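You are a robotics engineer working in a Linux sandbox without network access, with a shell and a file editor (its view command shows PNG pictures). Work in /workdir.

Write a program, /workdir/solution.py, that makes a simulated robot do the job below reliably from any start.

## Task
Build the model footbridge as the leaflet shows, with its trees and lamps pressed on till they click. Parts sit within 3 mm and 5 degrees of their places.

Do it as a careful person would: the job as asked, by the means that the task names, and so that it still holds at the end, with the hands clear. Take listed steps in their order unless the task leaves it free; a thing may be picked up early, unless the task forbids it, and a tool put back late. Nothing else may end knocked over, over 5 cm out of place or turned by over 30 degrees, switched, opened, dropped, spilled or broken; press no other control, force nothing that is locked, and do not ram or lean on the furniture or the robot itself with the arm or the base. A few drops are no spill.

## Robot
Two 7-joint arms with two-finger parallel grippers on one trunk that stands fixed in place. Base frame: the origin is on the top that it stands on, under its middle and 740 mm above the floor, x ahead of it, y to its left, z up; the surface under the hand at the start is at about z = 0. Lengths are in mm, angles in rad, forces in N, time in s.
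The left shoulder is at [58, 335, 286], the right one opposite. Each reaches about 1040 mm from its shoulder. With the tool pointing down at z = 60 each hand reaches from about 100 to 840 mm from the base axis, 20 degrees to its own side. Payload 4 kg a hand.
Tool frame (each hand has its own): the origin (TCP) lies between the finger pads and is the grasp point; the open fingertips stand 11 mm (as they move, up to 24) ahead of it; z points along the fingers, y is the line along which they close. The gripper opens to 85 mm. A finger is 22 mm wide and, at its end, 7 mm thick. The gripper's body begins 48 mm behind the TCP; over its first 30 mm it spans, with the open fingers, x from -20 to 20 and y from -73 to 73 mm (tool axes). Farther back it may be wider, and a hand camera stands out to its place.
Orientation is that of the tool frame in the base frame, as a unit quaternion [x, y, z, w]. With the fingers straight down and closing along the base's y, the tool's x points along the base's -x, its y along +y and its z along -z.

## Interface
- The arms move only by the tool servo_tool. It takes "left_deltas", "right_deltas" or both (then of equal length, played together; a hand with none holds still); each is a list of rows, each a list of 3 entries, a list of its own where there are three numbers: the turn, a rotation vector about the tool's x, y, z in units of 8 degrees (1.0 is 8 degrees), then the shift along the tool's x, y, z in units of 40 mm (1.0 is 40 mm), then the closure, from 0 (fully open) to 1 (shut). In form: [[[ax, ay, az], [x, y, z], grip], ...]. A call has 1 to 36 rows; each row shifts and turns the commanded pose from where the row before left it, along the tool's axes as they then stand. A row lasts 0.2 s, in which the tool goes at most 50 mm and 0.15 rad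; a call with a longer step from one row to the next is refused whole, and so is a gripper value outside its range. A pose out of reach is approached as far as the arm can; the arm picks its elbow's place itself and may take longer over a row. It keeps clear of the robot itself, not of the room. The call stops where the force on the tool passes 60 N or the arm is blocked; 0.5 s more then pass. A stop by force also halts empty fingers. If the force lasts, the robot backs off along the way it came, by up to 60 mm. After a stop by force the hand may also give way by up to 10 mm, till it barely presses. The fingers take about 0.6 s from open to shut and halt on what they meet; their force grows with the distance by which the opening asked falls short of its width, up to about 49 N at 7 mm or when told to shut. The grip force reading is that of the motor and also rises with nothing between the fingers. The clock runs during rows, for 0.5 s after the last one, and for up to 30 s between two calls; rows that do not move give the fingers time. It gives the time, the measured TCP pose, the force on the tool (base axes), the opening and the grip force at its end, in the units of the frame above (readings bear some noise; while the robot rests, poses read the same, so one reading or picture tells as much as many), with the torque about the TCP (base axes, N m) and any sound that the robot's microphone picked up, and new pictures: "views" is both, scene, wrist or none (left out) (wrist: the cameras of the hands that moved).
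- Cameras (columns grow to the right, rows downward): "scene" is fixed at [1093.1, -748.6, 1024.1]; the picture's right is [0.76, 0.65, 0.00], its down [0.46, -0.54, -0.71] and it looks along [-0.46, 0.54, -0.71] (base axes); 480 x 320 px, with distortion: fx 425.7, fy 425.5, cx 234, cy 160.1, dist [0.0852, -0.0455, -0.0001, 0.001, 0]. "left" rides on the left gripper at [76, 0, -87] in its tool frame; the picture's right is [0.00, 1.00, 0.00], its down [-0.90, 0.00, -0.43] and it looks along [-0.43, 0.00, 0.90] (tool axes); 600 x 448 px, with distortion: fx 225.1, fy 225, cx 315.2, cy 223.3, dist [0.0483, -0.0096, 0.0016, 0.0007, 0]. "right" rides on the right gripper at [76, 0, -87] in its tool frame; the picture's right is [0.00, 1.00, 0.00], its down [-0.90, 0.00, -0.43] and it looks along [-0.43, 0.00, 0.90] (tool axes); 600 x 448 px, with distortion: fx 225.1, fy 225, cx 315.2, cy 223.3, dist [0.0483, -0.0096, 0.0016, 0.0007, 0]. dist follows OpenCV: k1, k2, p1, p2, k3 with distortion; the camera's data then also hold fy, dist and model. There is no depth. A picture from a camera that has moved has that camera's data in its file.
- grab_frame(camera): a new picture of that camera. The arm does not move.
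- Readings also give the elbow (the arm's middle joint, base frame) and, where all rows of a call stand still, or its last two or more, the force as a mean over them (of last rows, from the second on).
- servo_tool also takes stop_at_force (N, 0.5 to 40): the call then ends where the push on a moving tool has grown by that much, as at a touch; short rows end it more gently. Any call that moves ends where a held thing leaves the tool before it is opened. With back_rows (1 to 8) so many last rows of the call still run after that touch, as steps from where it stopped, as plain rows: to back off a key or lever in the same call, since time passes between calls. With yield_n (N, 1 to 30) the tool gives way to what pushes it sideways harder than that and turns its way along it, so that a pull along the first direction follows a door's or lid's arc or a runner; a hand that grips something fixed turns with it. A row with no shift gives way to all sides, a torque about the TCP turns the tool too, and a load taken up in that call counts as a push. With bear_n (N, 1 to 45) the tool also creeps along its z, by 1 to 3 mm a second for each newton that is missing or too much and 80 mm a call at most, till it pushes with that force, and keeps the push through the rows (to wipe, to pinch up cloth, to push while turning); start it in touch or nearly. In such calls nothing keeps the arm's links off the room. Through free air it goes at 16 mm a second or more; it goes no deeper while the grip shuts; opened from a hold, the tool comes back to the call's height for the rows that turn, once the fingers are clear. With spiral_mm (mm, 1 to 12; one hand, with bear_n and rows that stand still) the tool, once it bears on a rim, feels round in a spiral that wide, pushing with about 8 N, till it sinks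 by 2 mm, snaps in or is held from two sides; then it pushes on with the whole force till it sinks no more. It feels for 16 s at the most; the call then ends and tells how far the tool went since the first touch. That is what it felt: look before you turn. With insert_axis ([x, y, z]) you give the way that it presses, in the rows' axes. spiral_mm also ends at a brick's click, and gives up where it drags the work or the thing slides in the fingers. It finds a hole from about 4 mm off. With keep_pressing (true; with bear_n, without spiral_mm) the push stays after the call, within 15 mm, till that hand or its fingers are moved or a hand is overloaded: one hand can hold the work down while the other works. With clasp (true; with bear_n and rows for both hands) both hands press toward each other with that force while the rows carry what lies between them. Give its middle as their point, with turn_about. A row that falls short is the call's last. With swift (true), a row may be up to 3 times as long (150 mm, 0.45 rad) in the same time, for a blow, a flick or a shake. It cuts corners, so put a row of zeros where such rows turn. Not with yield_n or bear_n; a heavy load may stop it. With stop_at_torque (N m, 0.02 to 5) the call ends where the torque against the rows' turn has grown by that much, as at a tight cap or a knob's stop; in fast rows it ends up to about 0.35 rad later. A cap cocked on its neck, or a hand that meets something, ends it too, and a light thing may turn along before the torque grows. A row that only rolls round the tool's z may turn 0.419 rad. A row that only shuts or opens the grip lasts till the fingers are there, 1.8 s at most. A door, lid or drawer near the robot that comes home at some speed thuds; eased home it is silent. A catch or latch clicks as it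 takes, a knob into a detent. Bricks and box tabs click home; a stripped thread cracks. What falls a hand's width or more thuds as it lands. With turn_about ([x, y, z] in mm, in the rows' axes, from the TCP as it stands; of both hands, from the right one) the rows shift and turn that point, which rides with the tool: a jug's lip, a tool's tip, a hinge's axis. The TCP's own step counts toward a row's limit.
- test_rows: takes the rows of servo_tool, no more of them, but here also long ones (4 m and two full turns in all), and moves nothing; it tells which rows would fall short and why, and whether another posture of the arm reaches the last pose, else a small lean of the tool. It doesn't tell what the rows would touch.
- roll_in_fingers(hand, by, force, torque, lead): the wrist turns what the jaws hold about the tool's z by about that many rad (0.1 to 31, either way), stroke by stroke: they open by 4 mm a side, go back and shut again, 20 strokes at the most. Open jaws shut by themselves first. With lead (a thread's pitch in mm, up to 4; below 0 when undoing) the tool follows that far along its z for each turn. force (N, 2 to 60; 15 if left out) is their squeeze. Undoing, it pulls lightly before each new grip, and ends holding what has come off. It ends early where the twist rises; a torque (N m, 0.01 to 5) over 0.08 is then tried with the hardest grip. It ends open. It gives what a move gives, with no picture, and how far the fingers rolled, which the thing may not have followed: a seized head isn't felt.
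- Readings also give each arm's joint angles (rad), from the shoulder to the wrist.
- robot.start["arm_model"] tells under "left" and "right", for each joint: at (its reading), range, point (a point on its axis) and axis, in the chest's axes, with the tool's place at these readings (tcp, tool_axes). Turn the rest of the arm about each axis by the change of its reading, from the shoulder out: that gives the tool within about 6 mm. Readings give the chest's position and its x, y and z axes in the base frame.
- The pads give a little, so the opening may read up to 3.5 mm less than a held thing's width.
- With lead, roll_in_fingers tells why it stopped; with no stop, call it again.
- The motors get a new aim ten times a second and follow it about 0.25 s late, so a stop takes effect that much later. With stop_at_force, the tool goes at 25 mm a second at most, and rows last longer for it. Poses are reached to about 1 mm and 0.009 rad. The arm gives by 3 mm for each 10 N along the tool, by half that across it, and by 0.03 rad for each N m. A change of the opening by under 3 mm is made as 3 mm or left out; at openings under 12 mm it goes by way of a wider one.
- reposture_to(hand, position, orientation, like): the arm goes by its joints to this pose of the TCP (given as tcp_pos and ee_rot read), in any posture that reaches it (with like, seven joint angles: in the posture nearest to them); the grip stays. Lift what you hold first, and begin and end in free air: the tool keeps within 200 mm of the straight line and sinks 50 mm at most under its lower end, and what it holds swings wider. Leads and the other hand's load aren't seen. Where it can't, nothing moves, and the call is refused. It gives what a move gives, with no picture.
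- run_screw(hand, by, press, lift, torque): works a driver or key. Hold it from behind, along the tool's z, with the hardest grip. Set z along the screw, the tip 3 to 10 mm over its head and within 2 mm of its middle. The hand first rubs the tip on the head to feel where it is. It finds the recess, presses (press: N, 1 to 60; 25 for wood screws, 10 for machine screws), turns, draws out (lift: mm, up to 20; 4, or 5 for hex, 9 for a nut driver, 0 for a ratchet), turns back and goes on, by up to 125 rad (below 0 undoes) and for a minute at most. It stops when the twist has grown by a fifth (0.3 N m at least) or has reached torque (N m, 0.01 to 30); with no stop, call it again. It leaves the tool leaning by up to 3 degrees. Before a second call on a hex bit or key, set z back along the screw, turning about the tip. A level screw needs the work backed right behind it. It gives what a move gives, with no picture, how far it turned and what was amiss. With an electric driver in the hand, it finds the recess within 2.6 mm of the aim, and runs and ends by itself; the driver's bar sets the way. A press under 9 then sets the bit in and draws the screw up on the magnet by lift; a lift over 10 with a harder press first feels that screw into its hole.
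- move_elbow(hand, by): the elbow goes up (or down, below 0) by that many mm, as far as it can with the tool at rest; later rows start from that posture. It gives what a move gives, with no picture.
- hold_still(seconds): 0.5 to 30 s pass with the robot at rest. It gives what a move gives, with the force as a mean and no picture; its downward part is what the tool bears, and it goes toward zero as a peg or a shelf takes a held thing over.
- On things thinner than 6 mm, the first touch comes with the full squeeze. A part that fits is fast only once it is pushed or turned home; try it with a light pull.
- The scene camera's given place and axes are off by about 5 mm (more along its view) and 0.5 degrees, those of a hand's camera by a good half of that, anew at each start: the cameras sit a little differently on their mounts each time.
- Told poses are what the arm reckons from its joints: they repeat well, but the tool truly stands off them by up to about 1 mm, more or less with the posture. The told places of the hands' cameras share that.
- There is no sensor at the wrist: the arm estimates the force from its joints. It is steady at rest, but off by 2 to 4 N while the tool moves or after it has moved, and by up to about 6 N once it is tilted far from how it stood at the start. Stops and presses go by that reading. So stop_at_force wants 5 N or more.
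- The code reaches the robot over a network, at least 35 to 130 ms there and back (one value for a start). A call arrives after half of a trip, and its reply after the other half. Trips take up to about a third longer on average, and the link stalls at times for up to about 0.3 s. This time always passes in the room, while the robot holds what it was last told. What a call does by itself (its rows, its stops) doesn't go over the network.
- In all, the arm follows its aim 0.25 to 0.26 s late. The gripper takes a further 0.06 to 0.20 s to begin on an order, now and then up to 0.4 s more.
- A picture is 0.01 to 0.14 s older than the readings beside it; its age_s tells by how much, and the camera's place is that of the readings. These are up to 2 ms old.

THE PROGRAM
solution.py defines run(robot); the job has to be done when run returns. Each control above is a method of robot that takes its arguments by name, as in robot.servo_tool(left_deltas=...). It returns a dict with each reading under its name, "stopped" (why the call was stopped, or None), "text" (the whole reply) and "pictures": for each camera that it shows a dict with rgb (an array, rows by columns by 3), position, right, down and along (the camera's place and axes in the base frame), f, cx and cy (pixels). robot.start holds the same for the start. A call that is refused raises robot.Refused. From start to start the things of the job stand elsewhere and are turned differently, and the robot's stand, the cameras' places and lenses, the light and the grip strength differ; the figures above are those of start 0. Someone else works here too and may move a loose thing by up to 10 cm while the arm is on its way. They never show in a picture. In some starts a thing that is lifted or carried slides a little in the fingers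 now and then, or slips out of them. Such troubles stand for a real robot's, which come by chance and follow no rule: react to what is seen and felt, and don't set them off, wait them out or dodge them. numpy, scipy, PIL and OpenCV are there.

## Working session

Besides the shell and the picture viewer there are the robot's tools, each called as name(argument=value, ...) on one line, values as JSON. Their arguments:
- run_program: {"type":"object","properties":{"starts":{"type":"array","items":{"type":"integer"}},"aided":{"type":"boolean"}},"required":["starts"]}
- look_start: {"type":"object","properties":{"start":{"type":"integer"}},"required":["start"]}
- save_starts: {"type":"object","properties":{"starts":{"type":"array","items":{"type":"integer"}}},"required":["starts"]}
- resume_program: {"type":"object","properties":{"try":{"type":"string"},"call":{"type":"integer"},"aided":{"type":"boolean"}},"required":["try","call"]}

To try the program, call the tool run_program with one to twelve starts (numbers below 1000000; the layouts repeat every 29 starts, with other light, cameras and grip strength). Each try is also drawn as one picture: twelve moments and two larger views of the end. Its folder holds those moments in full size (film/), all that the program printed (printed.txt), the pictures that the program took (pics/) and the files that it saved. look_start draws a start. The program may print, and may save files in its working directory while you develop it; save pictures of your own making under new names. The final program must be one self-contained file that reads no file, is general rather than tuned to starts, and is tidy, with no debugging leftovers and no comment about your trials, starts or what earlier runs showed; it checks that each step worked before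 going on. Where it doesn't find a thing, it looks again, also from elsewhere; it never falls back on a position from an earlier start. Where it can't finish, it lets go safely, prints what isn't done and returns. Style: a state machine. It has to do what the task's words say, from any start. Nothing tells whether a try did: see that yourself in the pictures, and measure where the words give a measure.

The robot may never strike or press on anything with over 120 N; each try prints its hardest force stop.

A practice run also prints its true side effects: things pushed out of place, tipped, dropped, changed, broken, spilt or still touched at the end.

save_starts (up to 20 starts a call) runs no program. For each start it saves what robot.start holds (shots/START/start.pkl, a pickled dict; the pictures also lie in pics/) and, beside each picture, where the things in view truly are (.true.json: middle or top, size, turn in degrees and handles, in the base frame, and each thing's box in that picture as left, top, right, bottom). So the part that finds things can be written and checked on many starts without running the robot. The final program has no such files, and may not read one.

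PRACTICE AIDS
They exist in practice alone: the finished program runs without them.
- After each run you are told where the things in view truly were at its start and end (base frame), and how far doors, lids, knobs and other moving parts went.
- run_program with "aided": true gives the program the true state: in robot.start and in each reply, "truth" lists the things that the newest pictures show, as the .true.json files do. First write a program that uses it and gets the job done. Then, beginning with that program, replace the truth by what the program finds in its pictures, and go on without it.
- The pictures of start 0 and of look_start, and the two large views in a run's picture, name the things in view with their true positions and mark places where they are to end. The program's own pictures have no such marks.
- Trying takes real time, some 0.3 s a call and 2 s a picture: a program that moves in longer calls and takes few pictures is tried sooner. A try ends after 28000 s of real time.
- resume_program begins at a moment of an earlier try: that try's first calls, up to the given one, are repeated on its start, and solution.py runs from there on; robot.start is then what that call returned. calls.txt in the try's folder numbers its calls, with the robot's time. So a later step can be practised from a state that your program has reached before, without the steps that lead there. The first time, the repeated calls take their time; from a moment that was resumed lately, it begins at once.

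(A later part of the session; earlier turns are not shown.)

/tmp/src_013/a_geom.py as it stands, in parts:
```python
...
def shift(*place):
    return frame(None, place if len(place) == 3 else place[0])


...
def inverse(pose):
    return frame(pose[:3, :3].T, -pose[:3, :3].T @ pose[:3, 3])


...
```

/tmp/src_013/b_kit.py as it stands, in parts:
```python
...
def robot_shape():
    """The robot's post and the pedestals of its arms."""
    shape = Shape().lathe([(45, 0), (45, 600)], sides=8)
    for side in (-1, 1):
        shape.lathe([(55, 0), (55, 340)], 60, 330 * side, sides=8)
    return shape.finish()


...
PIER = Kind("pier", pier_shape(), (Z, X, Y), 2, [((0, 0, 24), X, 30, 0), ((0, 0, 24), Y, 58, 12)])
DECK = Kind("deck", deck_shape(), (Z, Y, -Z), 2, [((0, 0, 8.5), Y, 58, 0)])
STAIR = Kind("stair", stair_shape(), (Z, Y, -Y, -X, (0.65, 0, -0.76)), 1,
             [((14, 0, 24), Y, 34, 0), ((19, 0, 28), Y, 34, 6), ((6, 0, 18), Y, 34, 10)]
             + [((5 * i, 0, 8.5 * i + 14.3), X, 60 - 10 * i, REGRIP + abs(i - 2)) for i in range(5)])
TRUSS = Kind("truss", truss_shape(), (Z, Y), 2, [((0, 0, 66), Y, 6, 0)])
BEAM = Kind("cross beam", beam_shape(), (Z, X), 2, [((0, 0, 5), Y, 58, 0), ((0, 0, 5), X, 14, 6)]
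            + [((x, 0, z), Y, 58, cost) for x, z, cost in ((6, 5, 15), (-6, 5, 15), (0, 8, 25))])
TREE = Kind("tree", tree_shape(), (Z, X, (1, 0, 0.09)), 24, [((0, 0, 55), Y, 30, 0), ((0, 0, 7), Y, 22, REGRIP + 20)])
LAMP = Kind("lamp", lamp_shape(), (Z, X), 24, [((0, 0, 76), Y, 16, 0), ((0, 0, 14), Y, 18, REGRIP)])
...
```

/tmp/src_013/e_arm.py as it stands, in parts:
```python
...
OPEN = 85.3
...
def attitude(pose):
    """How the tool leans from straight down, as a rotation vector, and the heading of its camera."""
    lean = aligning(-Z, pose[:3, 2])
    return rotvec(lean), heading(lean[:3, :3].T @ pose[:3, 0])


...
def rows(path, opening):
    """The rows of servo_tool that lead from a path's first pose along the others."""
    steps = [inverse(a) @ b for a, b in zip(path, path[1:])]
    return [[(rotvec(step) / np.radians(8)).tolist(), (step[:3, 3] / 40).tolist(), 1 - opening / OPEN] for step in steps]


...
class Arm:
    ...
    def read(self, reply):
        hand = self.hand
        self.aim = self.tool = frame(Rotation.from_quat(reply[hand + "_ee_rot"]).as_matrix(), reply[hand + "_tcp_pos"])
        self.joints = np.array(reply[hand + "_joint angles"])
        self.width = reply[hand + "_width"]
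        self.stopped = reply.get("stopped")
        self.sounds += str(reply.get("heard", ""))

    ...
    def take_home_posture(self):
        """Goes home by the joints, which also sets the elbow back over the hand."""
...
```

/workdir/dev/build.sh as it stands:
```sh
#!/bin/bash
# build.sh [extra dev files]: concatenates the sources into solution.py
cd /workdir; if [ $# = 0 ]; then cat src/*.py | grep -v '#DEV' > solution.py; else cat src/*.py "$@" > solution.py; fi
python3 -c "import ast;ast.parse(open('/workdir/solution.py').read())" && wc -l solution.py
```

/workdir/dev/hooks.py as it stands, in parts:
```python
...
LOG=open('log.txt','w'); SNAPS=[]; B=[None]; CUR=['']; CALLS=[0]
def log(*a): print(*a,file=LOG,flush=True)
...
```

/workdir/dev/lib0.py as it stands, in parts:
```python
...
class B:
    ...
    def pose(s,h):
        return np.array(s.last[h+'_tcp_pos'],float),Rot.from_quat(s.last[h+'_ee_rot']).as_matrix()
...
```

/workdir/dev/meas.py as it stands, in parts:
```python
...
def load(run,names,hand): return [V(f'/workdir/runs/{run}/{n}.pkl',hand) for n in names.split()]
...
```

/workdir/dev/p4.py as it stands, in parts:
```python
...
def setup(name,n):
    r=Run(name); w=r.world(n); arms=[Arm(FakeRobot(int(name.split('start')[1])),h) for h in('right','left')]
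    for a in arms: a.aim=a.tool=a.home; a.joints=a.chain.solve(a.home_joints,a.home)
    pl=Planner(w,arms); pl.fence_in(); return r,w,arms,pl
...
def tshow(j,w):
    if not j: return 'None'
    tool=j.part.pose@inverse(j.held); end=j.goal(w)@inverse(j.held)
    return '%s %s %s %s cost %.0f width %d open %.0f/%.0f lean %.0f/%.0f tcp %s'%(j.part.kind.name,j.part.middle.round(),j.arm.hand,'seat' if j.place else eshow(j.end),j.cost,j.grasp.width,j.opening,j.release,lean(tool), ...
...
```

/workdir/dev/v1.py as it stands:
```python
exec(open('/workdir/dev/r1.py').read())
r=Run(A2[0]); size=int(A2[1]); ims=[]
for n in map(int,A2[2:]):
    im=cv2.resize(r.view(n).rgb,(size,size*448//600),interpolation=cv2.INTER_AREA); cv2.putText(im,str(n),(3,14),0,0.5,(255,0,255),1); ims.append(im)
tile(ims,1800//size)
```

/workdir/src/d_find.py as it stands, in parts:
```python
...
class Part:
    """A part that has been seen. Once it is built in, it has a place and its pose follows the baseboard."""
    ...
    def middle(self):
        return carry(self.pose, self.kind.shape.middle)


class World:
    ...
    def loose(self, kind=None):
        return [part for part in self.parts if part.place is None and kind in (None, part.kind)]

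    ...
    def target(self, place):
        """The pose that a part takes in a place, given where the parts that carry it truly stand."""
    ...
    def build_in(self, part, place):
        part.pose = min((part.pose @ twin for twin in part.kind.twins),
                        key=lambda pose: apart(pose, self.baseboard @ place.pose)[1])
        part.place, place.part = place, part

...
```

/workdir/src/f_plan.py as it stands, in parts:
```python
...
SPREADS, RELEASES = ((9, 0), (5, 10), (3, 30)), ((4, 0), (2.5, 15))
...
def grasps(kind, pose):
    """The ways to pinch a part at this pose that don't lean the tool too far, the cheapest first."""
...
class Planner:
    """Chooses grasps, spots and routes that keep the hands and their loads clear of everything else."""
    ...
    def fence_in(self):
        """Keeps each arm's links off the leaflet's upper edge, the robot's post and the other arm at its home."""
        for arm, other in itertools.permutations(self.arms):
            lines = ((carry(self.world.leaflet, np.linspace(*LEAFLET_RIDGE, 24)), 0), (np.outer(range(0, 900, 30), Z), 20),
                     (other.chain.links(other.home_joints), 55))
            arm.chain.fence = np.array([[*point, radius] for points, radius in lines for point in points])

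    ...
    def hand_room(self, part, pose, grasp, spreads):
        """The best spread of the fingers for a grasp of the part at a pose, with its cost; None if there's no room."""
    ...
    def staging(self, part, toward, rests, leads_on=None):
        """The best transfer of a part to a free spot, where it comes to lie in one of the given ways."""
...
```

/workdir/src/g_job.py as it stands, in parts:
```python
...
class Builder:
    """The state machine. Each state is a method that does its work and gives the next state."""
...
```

```bash
cd /workdir; cat > /tmp/a.py <<'E'
import sys; sys.argv=sys.argv[:1]
exec(open('/workdir/dev/p4.py').read())
r,w,arms,pl=setup('010_start11',22); p=min(w.loose(STAIR),key=lambda p:p.middle[0])
for pc in w.places[:4]:
    if pc.part: continue
    q=[q for q in w.loose(pc.kind) if q is not p][0]; q.pose=w.target(pc); w.build_in(q,pc)
print([(q.kind.name,q.middle.round()) for q in w.loose()])
pl.patience=4; old=Planner.routes
def routes(s,arm,joints,start,end,transfer,detours):
    r=next(old(s,arm,joints,start,end,transfer,detours),None); t=start if transfer else end
    print(arm.hand,'bring' if transfer else 'fetch',t[:3,3].round(),t[:3,2].round(1),round(attitude(t)[1]),r is not None,flush=True); return [r] if r else []
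Planner.routes=routes
j=pl.staging(p,w.baseboard[:3,3],STAIR.rests); print(tshow(j,w))
E
timeout 500 python3 /tmp/a.py | cut -c1-400
```

```text
[('truss', array([ 626., -194.,   55.])), ('truss', array([ 665., -233.,   55.])), ('stair', array([  1., 230.,  29.])), ('tree', array([201., 348.,  27.])), ('tree', array([315., 350.,  27.])), ('cross beam', array([ 498., -235.,   17.])), ('cross beam', array([654.,   7.,  17.])), ('cross beam', array([704., -55.,  17.])), ('lamp', array([368., 233.,  54.]))]
right fetch [-24. 216.  92.] [ 0.4 -0.  -0.9] 89 False
right fetch [-24. 198.  93.] [ 0.4  0.2 -0.9] 92 False
right fetch [-24. 198.  93.] [ 0.4  0.2 -0.9] -88 False
right fetch [-24. 211.  92.] [ 0.4 -0.  -0.9] 89 False
right fetch [-24. 216.  92.] [ 0.4 -0.  -0.9] 89 False
right fetch [-24. 224.  92.] [ 0.4 -0.  -0.9] 89 False
right fetch [-24. 194.  92.] [ 0.4  0.2 -0.9] 92 False
right fetch [-24. 194.  92.] [ 0.4  0.2 -0.9] -88 False
right fetch [-24. 198.  93.] [ 0.4  0.2 -0.9] 92 False
right fetch [-24. 198.  93.] [ 0.4  0.2 -0.9] -88 False
right fetch [-24. 211.  92.] [ 0.4 -0.  -0.9] 89 False
left fetch [-23. 180.  87.] [ 0.3  0.5 -0.8] 94 False
right fetch [-24. 224.  92.] [ 0.4 -0.  -0.9] 89 False
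right fetch [-24. 194.  92.] [ 0.4  0.2 -0.9] 92 False
left fetch [-23. 180.  87.] [ 0.3  0.5 -0.8] 94 False
left fetch [-22. 178.  86.] [ 0.3  0.5 -0.8] 94 False
left fetch [-22. 178.  86.] [ 0.3  0.5 -0.8] 94 False
left fetch [-23. 183.  89.] [ 0.3  0.5 -0.8] 94 True
left bring [ -2. 215.  36.] [ 0.3  0.5 -0.8] 94 False
left fetch [-23. 183.  89.] [ 0.3  0.5 -0.8] 94 False
left fetch [-23. 180.  87.] [ 0.3  0.5 -0.8] 94 False
left fetch [-22. 178.  86.] [ 0.3  0.5 -0.8] 94 False
left fetch [-23. 183.  89.] [ 0.3  0.5 -0.8] 94 False
left fetch [-53. 221.  76.] [ 0.8 -0.  -0.6] 179 True
left bring [-15. 220.  45.] [ 0.8 -0.  -0.6] 179 False
left fetch [-53. 221.  76.] [ 0.8 -0.  -0.6] 179 True
left bring [-15. 220.  45.] [ 0.8 -0.  -0.6] 179 False
left fetch [-53. 221.  76.] [ 0.8 -0.  -0.6] 179 True
left bring [-15. 220.  45.] [ 0.8 -0.  -0.6] 179 False
left fetch [-53. 221.  76.] [ 0.8 -0.  -0.6] 179 True
left bring [-15. 220.  45.] [ 0.8 -0.  -0.6] 179 False
None
```

```bash
cd /workdir; sed -i 's/shape.lathe(\[(55, 0), (55, 340)\], 60, 330 \* side, sides=8)/shape.lathe([(46, 0), (46, 340)], 58, 335 * side, sides=8)/' src/b_kit.py; timeout 500 python3 /tmp/a.py | cut -c1-200 | tail -22; grep -n "ROBOT\|pedestal" -r dev/*.py | head; python3 - <<'E'
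import pickle,numpy as np
s=pickle.load(open('/workdir/shots/11/start.pkl','rb')); m=s['arm_model']['left']; print(np.round(m['range'],2).tolist()); print(np.round(m['point']).tolist(), m['tcp'])
E
python3 dev/v1.py 010_start11 600 12 13 14
```

```text
right fetch [-24. 211.  92.] [ 0.4 -0.  -0.9] 89 False
left fetch [-23. 180.  87.] [ 0.3  0.5 -0.8] 94 False
right fetch [-24. 224.  92.] [ 0.4 -0.  -0.9] 89 False
right fetch [-24. 194.  92.] [ 0.4  0.2 -0.9] 92 False
left fetch [-23. 180.  87.] [ 0.3  0.5 -0.8] 94 False
left fetch [-22. 178.  86.] [ 0.3  0.5 -0.8] 94 False
left fetch [-22. 178.  86.] [ 0.3  0.5 -0.8] 94 False
left fetch [-23. 183.  89.] [ 0.3  0.5 -0.8] 94 True
left bring [ -2. 215.  36.] [ 0.3  0.5 -0.8] 94 False
left fetch [-23. 183.  89.] [ 0.3  0.5 -0.8] 94 False
left fetch [-23. 180.  87.] [ 0.3  0.5 -0.8] 94 False
left fetch [-22. 178.  86.] [ 0.3  0.5 -0.8] 94 False
left fetch [-23. 183.  89.] [ 0.3  0.5 -0.8] 94 False
left fetch [-53. 221.  76.] [ 0.8 -0.  -0.6] 179 True
left bring [-15. 220.  45.] [ 0.8 -0.  -0.6] 179 False
left fetch [-53. 221.  76.] [ 0.8 -0.  -0.6] 179 True
left bring [-15. 220.  45.] [ 0.8 -0.  -0.6] 179 False
left fetch [-53. 221.  76.] [ 0.8 -0.  -0.6] 179 True
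left bring [-15. 220.  45.] [ 0.8 -0.  -0.6] 179 False
left fetch [-53. 221.  76.] [ 0.8 -0.  -0.6] 179 True
left bring [-15. 220.  45.] [ 0.8 -0.  -0.6] 179 False
None
[[-3.05, 3.05], [-2.2, 2.2], [-3.05, 3.05], [0.03, 2.53], [-3.05, 3.05], [-2.04, 2.04], [-3.05, 3.05]]
[[60.0, 330.0, -128.0], [63.0, 334.0, 0.0], [134.0, 292.0, 194.0], [205.0, 239.0, 385.0], [366.0, 371.0, 374.0], [447.0, 440.0, 370.0], [447.0, 440.0, 203.0]] [447.6, 439.7, 60.7]
```

View /workdir/pics/a.png

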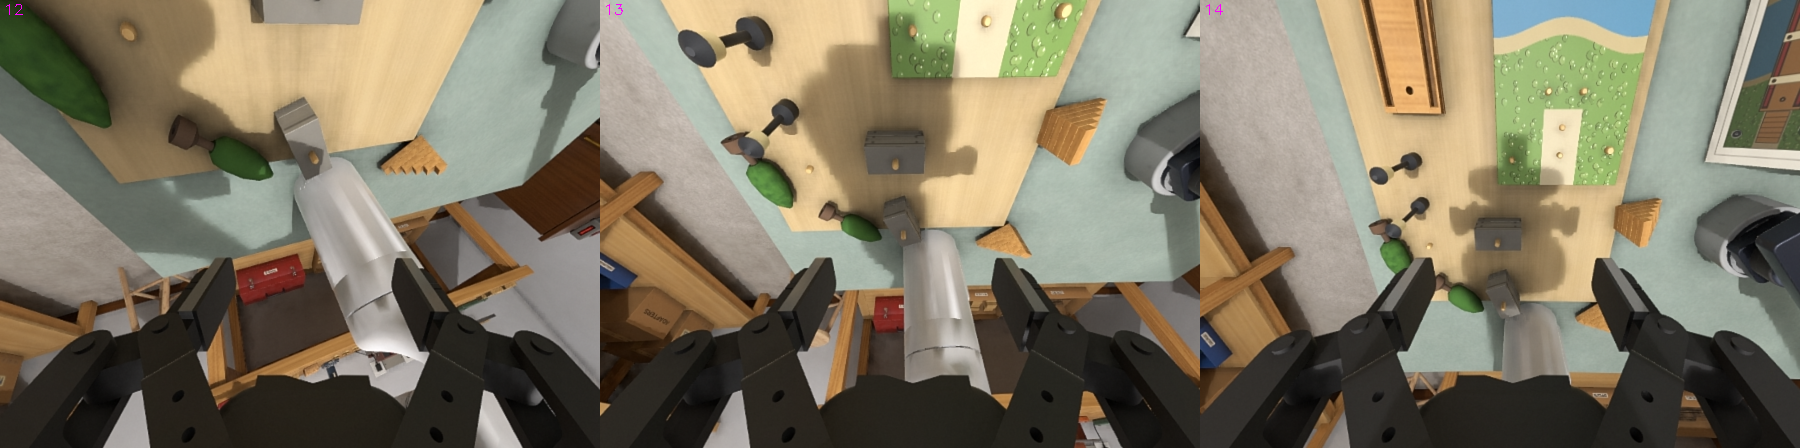

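```bash
cd /workdir; sed -i 's/shape.lathe(\[(46, 0), (46, 340)\], 58, 335 \* side, sides=8)/shape.lathe([(48, 0), (48, 340)], 60, 330 * side, sides=8)/' src/b_kit.py; cat > dev/x11.py <<'E'

def run(robot):
    b=Builder(robot); B[0]=b; w=b.world; KIND={k.name:k for k in (PIER,DECK,STAIR,TRUSS,BEAM,TREE,LAMP)}
    ws=pickle.load(open('/workdir/runs/010_start11/snaps.pkl','rb'))['snaps'][22]['world']
    w.baseboard,w.board,w.leaflet,w.extent=ws['baseboard'],ws['board'],ws['leaflet'],ws['extent']
    w.parts=[Part(KIND[k],p) for k,p,pl in ws['parts'] if k!='pier']; pl=b.planner; pl.fence_in()
    for a in b.arms[::-1]: a.take_home_posture()
    p=min(w.loose(STAIR),key=lambda p:p.middle[0]); seen=set()
    for arm in b.arms:
        for g in grasps(STAIR,p.pose):
            tool=p.pose@inverse(g.held); key=(arm.hand,*tool[:3,:3].round(1).ravel())
            if key in seen or not pl.hand_room(p,p.pose,g,SPREADS): continue
            seen.add(key); before=tool@shift(0,0,-g.standoff); res=[]
            for path in itertools.islice(pl.routes(arm,None,arm.home,before,None,300),6):
                poses=path[::-(len(path)//35+1)][::-1]+[tool]
                try: t=robot.test_rows(**{arm.hand+'_deltas':rows([arm.aim,*poses],OPEN)})['text']
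                except robot.Refused: continue
                res.append('fall short' not in t)
            print(arm.hand,g.width,'cost %.0f'%g.cost,tool[:3,2].round(1),'cam %.0f'%attitude(tool)[1],sum(res),'of',len(res),file=LOG,flush=True)
            if res and not res[-1]: log('     ',t[-330:].replace('\n',' '))
E
dev/build.sh dev/hooks.py dev/x11.py
```

```text
2283 solution.py
```

run_program(starts=[11])

```text
start 11: the program ran to its end; ended at 126 s after 185 calls; force stops 0; side effects: none; picture: runs/015_start11/film.png
truly, at the start (base frame, mm): bridge baseboard middle [371.0, -11.0, 25.0], turned 135.0 degrees; bridge deck middle [481.0, 99.0, 20.0], turned 135.0 degrees; bridge pier middle [233.0, 226.0, 36.0], turned 135.0 degrees; bridge stair middle [115.0, 79.0, 32.0], turned 51.0 degrees; bridge truss middle [626.0, -194.0, 55.0], turned -135.0 degrees; bridge pier middle [157.0, 296.0, 36.0], turned -113.0 degrees; bridge stair middle [1.0, 230.0, 30.0], turned -91.0 degrees; bridge truss middle [665.0, -233.0, 55.0], turned -135.0 degrees; cross beam middle [654.0, 6.0, 17.0], turned 58.0 degrees; cross beam middle [704.0, -55.0, 17.0], turned 43.0 degrees; cross beam middle [498.0, -235.0, 17.0], turned -128.0 degrees; model street lamp middle [368.0, 233.0, 54.0], turned 135.0 degrees; model tree middle [314.0, 350.0, 27.0], turned -122.0 degrees; model street lamp middle [329.0, 272.0, 54.0], turned 135.0 degrees; model tree middle [201.0, 348.0, 27.0], turned -85.0 degrees; bridge project board middle [421.0, 39.0, 11.0], turned 135.0 degrees
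truly, at the end (base frame, mm): bridge baseboard middle [371.0, -11.0, 25.0], turned 135.0 degrees; bridge deck middle [481.0, 99.0, 20.0], turned 135.0 degrees; bridge pier middle [233.0, 226.0, 36.0], turned 135.0 degrees; bridge stair middle [115.0, 79.0, 32.0], turned 51.0 degrees; bridge truss middle [626.0, -194.0, 55.0], turned -135.0 degrees; bridge pier middle [157.0, 296.0, 36.0], turned -113.0 degrees; bridge stair middle [1.0, 230.0, 30.0], turned -91.0 degrees; bridge truss middle [665.0, -233.0, 55.0], turned -135.0 degrees; cross beam middle [654.0, 6.0, 17.0], turned 58.0 degrees; cross beam middle [704.0, -55.0, 17.0], turned 43.0 degrees; cross beam middle [498.0, -235.0, 17.0], turned -128.0 degrees; model street lamp middle [368.0, 233.0, 54.0], turned 135.0 degrees; model tree middle [314.0, 350.0, 27.0], turned -122.0 degrees; model street lamp middle [329.0, 272.0, 54.0], turned 135.0 degrees; model tree middle [201.0, 348.0, 27.0], turned -85.0 degrees; orange t-shirt middle [512.0, -540.0, 39.0], its own corners (two of the hem, then the upper outer ends) [[458.0, -480.0, 6.0], [525.0, -521.0, 5.0], [454.0, -621.0, 5.0], [521.0, -446.0, 7.0]], the middle of its top edge [540.0, -642.0, 6.0], 17% lying open
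```

```bash
cd /workdir; f=$(ls -d runs/*_start11 | tail -1); grep "^left\|^right" $f/log.txt | grep -v " of 0"; grep "^     " $f/log.txt | sed -n '1p;8p;20p'
```

```text
right 34 cost 4 [ 0.4 -0.  -0.9] cam 89 4 of 6
right 34 cost 4 [ 0.4 -0.  -0.9] cam -91 1 of 6
right 34 cost 7 [ 0.4  0.2 -0.9] cam 92 6 of 6
right 34 cost 7 [ 0.4  0.2 -0.9] cam -88 1 of 1
right 34 cost 7 [ 0.3 -0.3 -0.9] cam -94 3 of 6
right 40 cost 50 [ 0.1 -0.  -1. ] cam -1 3 of 6
right 40 cost 50 [ 0.1 -0.  -1. ] cam 179 5 of 6
right 40 cost 51 [-0.2 -0.  -1. ] cam -1 0 of 1
right 40 cost 54 [ 0.4 -0.  -0.9] cam -1 4 of 6
right 40 cost 54 [ 0.4 -0.  -0.9] cam 179 2 of 6
right 40 cost 63 [ 0.6 -0.  -0.8] cam -1 4 of 6
right 40 cost 63 [ 0.6 -0.  -0.8] cam 179 2 of 6
right 30 cost 65 [-0.4  0.  -0.9] cam -1 0 of 1
right 30 cost 65 [-0.4  0.  -0.9] cam 179 0 of 1
right 30 cost 74 [-0.6  0.  -0.8] cam -1 0 of 2
right 30 cost 74 [-0.6  0.  -0.8] cam 179 0 of 2
right 40 cost 76 [ 0.8 -0.  -0.6] cam -1 0 of 6
right 40 cost 76 [ 0.8 -0.  -0.6] cam 179 0 of 6
right 30 cost 80 [-0.8  0.  -0.6] cam 179 0 of 2
right 30 cost 88 [-0.8  0.  -0.6] cam -1 0 of 2
left 34 cost 4 [ 0.4 -0.  -0.9] cam 89 0 of 5
left 34 cost 4 [ 0.4 -0.  -0.9] cam -91 0 of 6
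left 34 cost 7 [ 0.4  0.2 -0.9] cam 92 6 of 6
left 34 cost 7 [ 0.4  0.2 -0.9] cam -88 4 of 6
left 34 cost 7 [ 0.3 -0.3 -0.9] cam 86 0 of 2
left 34 cost 7 [ 0.3 -0.3 -0.9] cam -94 0 of 6
left 34 cost 13 [ 0.3  0.5 -0.8] cam 94 0 of 2
left 34 cost 13 [ 0.3 -0.5 -0.8] cam -97 0 of 2
left 40 cost 50 [ 0.1 -0.  -1. ] cam -1 0 of 6
left 40 cost 50 [ 0.1 -0.  -1. ] cam 179 0 of 6
left 40 cost 51 [-0.2 -0.  -1. ] cam -1 0 of 2
left 40 cost 51 [-0.2 -0.  -1. ] cam 179 0 of 2
left 40 cost 54 [ 0.4 -0.  -0.9] cam -1 0 of 6
left 40 cost 54 [ 0.4 -0.  -0.9] cam 179 0 of 6
left 40 cost 63 [ 0.6 -0.  -0.8] cam -1 3 of 6
left 40 cost 63 [ 0.6 -0.  -0.8] cam 179 3 of 6
left 30 cost 65 [-0.4  0.  -0.9] cam -1 0 of 2
left 30 cost 65 [-0.4  0.  -0.9] cam 179 0 of 2
left 30 cost 74 [-0.6  0.  -0.8] cam -1 0 of 2
left 30 cost 74 [-0.6  0.  -0.8] cam 179 0 of 2
left 40 cost 76 [ 0.8 -0.  -0.6] cam -1 5 of 6
left 40 cost 76 [ 0.8 -0.  -0.6] cam 179 3 of 6
left 30 cost 80 [-0.8  0.  -0.6] cam 179 0 of 2
left 30 cost 88 [-0.8  0.  -0.6] cam -1 0 of 2
      right hand would fall short: row 27, 28, 29, 30, 31, 32, 33, 34, 35 (row 27: the arm would meet the robot's body; short by 11.0 mm and 0.017 rad; another posture of the arm reaches the last pose)
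      right hand would fall short: row 28, 29, 30, 31, 32, 33 (row 28: the arm would meet the other arm; short by 40.0 mm and 0.0 rad; no clear posture reaches the last pose from here; it does with the tool turned by [0.175, 0.175, -0.07] rad about the base axes)
      left hand would fall short: row 17, 18, 19, 20, 21, 22, 23, 24, 25 (row 17: the arm would meet the robot's body; short by 25.0 mm and 0.227 rad; no clear posture reaches the last pose from here; it does with the tool turned by [-0.052, -0.227, 0.122] rad about the base axes)
```

```bash
cd /workdir && ls && ls src dev && wc -l src/*.py && cat dev/build.sh && cat dev/hooks.py
```

```text
dev
pics
runs
shots
solution.py
src
start0
summ.py
summ2.py
dev:
ba.py
build.sh
c1.py
c2.py
c3.py
c4.py
c5.py
e1.py
e2.py
e3.py
e4.py
ed.py
h1.py
h2.py
h3.py
hooks.py
lg.sh
lib0.py
m1.py
m2.py
m3.py
m4.py
m5.py
meas.py
mont.py
mount0.pkl
only_trees.py
p1.py
p2.py
p3.py
p4.py
p5.py
r1.py
r2.py
r3.py
r4.py
r5.py
r6.py
s1.py
s10.py
s2.py
s3.py
s4.py
s5.py
s6.py
s7.py
s8.py
s9.py
src_old
st.py
t1.py
top.py
v1.py
v2.py
x11.py

src:
a_geom.py
b_kit.py
c_view.py
d_find.py
e_arm.py
f_plan.py
g_job.py
   286 src/a_geom.py
   224 src/b_kit.py
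   334 src/c_view.py
   418 src/d_find.py
   188 src/e_arm.py
   316 src/f_plan.py
   417 src/g_job.py
  2183 total
#!/bin/bash
# build.sh [extra dev files]: concatenates the sources into solution.py
cd /workdir; if [ $# = 0 ]; then cat src/*.py | grep -v '#DEV' > solution.py; else cat src/*.py "$@" > solution.py; fi
python3 -c "import ast;ast.parse(open('/workdir/solution.py').read())" && wc -l solution.py


# ---- development hooks
import pickle, time, traceback
import warnings; warnings.filterwarnings('ignore',message='Gimbal')
np.set_printoptions(precision=2, suppress=True, linewidth=200)
LOG=open('log.txt','w'); SNAPS=[]; B=[None]; CUR=['']; CALLS=[0]
def log(*a): print(*a,file=LOG,flush=True)
def pshow(T): return '%s r%s'%(T[:3,3],np.degrees(rotvec(T)))
def eshow(T): return '%s e%s'%(T[:3,3].round(1),np.degrees(Rotation.from_matrix(T[:3,:3]).as_euler('xyz')).round(1))
def wsnap():
    b=B[0]; w=b.world; j=b.transfer
    return dict(baseboard=w.baseboard,board=w.board,leaflet=w.leaflet,extent=w.extent,
        parts=[(p.kind.name,p.pose,w.places.index(p.place) if p.place else None) for p in w.parts],
        job=j and dict(kind=j.part.kind.name,index=w.parts.index(j.part) if j.part in w.parts else None,held=j.held,planned=j.grasp.held,width=j.grasp.width,place=w.places.index(j.place) if j.place else None,end=j.end,hand=j.arm.hand),
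        mounts={a.hand:(a.mount.error,a.mount.board_hue) for a in b.arms},arms={a.hand:(a.tool,a.joints,a.width) for a in b.arms})
def wrap(owner,name,after):
    old=owner[name] if isinstance(owner,dict) else getattr(owner,name)
    def new(*a,**k):
        r=old(*a,**k); after(r,*a,**k); return r
    if isinstance(owner,dict): owner[name]=new
    else: setattr(owner,name,new)
def on_view(v,arm,picture=None):
    n=len(SNAPS); cv2.imwrite('v%03d.png'%n,np.ascontiguousarray(v.rgb[:,:,::-1]))
    pic=dict(right=v.told[:3,0],down=v.told[:3,1],along=v.told[:3,2],position=v.told[:3,3],f=v.focal[0],fy=v.focal[1],cx=v.centre[0],cy=v.centre[1],dist=v.dist)
    SNAPS.append(dict(pic=pic,hand=arm.hand,tool=arm.tool,width=arm.width,state=CUR[0],world=wsnap())); v.number=n
    log('  view',n,arm.hand)
wrap(Arm,'view',on_view)
def on_read(r,arm,reply):
    if B[0] is None: return
    CALLS[0]+=1; j=B[0].transfer; extra=''
    if j and CUR[0] in('align','seat','press') and j.arm is arm:
        try:
            g=j.goal(B[0].world); p=arm.tool@j.held; extra=' off %s %.2f'%(B[0].world.baseboard[:3,:3].T@(p-g)[:3,3],apart(p,g)[1])
        except Exception: pass
    odd={k:v for k,v in reply.items() if not k.startswith(('left','right','chest','stopped in','stops so')) and k not in('t','text','stopped','pictures','arm_model')}
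    log('  t%.1f %s tcp%s w%.1f g%.0f F%s%s %s %s'%(reply['t'],arm.hand[0],arm.tool[:3,3].round(1),arm.width,reply[arm.hand+'_gripper_force'],np.round(reply[arm.hand+'_ft_force'],0),extra,(reply.get('stopped') or '').replace('the force on the tool changed by as much as was asked','touch')[:200].split('; the commanded')[0],odd or ''))
    known=('t:','left_','right_','chest')
    rest=[l for l in reply.get('text','').split('\n') if l.strip() and not l.startswith(known) and 'joints allow' not in l and not l.startswith(('stopped in','heard','stops so','the '))]
    if rest: log('     text:',' | '.join(rest)[:400])
wrap(Arm,'read',on_read)
wrap(Marks,'follow',lambda r,m,view,held,*a,**k: log('  slide: best %.2f held %.2f'%m.debug[:2],pshow(m.debug[2]@inverse(held)),'SLID'*int(r[1])))
wrap(globals(),'hold_support',lambda r,view,shape,held,*a: log('  hold: from planned',pshow(held@inverse(B[0].transfer.grasp.held)),'support %.2f'%r))
wrap(globals(),'settle',lambda r,kind,views,pose,levels,screens,*a,**k: CUR[0]=='approach' and log('  settle: change %.1f %.1f'%kind.mismatch(r,pose),'support %.2f %d'%edge_support(views,kind.shape,r,screens)))
wrap(World,'fit_baseboard',lambda r,w,views,*a: log('  baseboard',r is not None and eshow(r),'support %.2f %d'%edge_support(views,BASEBOARD.shape,w.baseboard if r is None else r,w.screens())))
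wrap(World,'refit',lambda r,w,part,*a,**k: log('  refit',part.kind.name,eshow(inverse(w.baseboard)@part.pose),'support',r and round(r,2)))
wrap(World,'forget',lambda r,w,part: log('  FORGET',part.kind.name,part.middle.round()))
wrap(World,'calibrate',lambda r,w,views: log('  calibrate',r,len(views),pshow(views[0].mount.error),eshow(w.baseboard)))
wrap(World,'find_missing',lambda r,w,views,*a,**k: log('\n'.join('  part %s %s %s %s'%(p.kind.name,p.middle.round(1),eshow(p.pose).split(' e')[1],'%.2f c%.2f'%(p.seen.support,p.seen.colour) if hasattr(p,'seen') else '') for p in w.parts if not p.place)))
def on_plan(j,pl,places):
    if j:
        tool=j.part.pose@inverse(j.held); end=j.goal(pl.world)@inverse(j.held)
        log('  plan',j.part.kind.name,j.part.middle.round(),j.arm.hand,'place',pl.world.places.index(j.place) if j.place else eshow(j.end),'cost %.0f width %d open %.0f/%.0f lean %.0f/%.0f cam %.0f/%.0f'%(j.cost,j.grasp.width,j.opening,j.release,lean(tool),lean(end),attitude(tool)[1],attitude(end)[1]),'tcp in part',inverse(j.held)[:3,3])
wrap(Planner,'next_transfer',on_plan)
wrap(Builder,'drive',lambda r,b,arm,end,*a,**k: r or log('  NO DRIVE',arm.hand,eshow(end),arm.joints,k))
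def can_run(self,path):
    poses = path[::-(len(path) // 36 + 1)][::-1]
    try: reply = self.robot.test_rows(**{self.hand + "_deltas": rows([self.aim, *poses], self.opening)})
    except self.robot.Refused as e: log('  CANT refused',str(e)[:200]); return False
    if "fall short" in reply["text"]: log('  CANT',reply["text"][:300].replace('\n',' '))
    return "fall short" not in reply["text"]
Arm.can_run=can_run
def staged(name):
    old=getattr(Builder,name)
    def new(self):
        CUR[0]=name; t=time.process_time(); log(name.upper()); r=old(self)
        if time.process_time()-t>3: log('  cpu %.0f s'%(time.process_time()-t))
        return r
    setattr(Builder,name,new)
for s_ in State:
    if s_ is not State.DONE: staged(s_.name.lower())
exec(EXTRA) if 'EXTRA' in globals() else None
wrap(Builder,'setback',lambda r,b,reason,*a,**k: log('  SETBACK',reason))
def run(robot):
    b=Builder(robot); B[0]=b
    try: b.run()
    except Exception: traceback.print_exc(file=LOG); print(traceback.format_exc()[-900:])
    finally:
        pickle.dump(dict(snaps=SNAPS,end=wsnap(),start={k:v for k,v in robot.start.items() if k!='pictures'}),open('snaps.pkl','wb')); LOG.flush()
        print('views',len(SNAPS),'calls',CALLS[0],'cpu %.0f'%time.process_time())
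```

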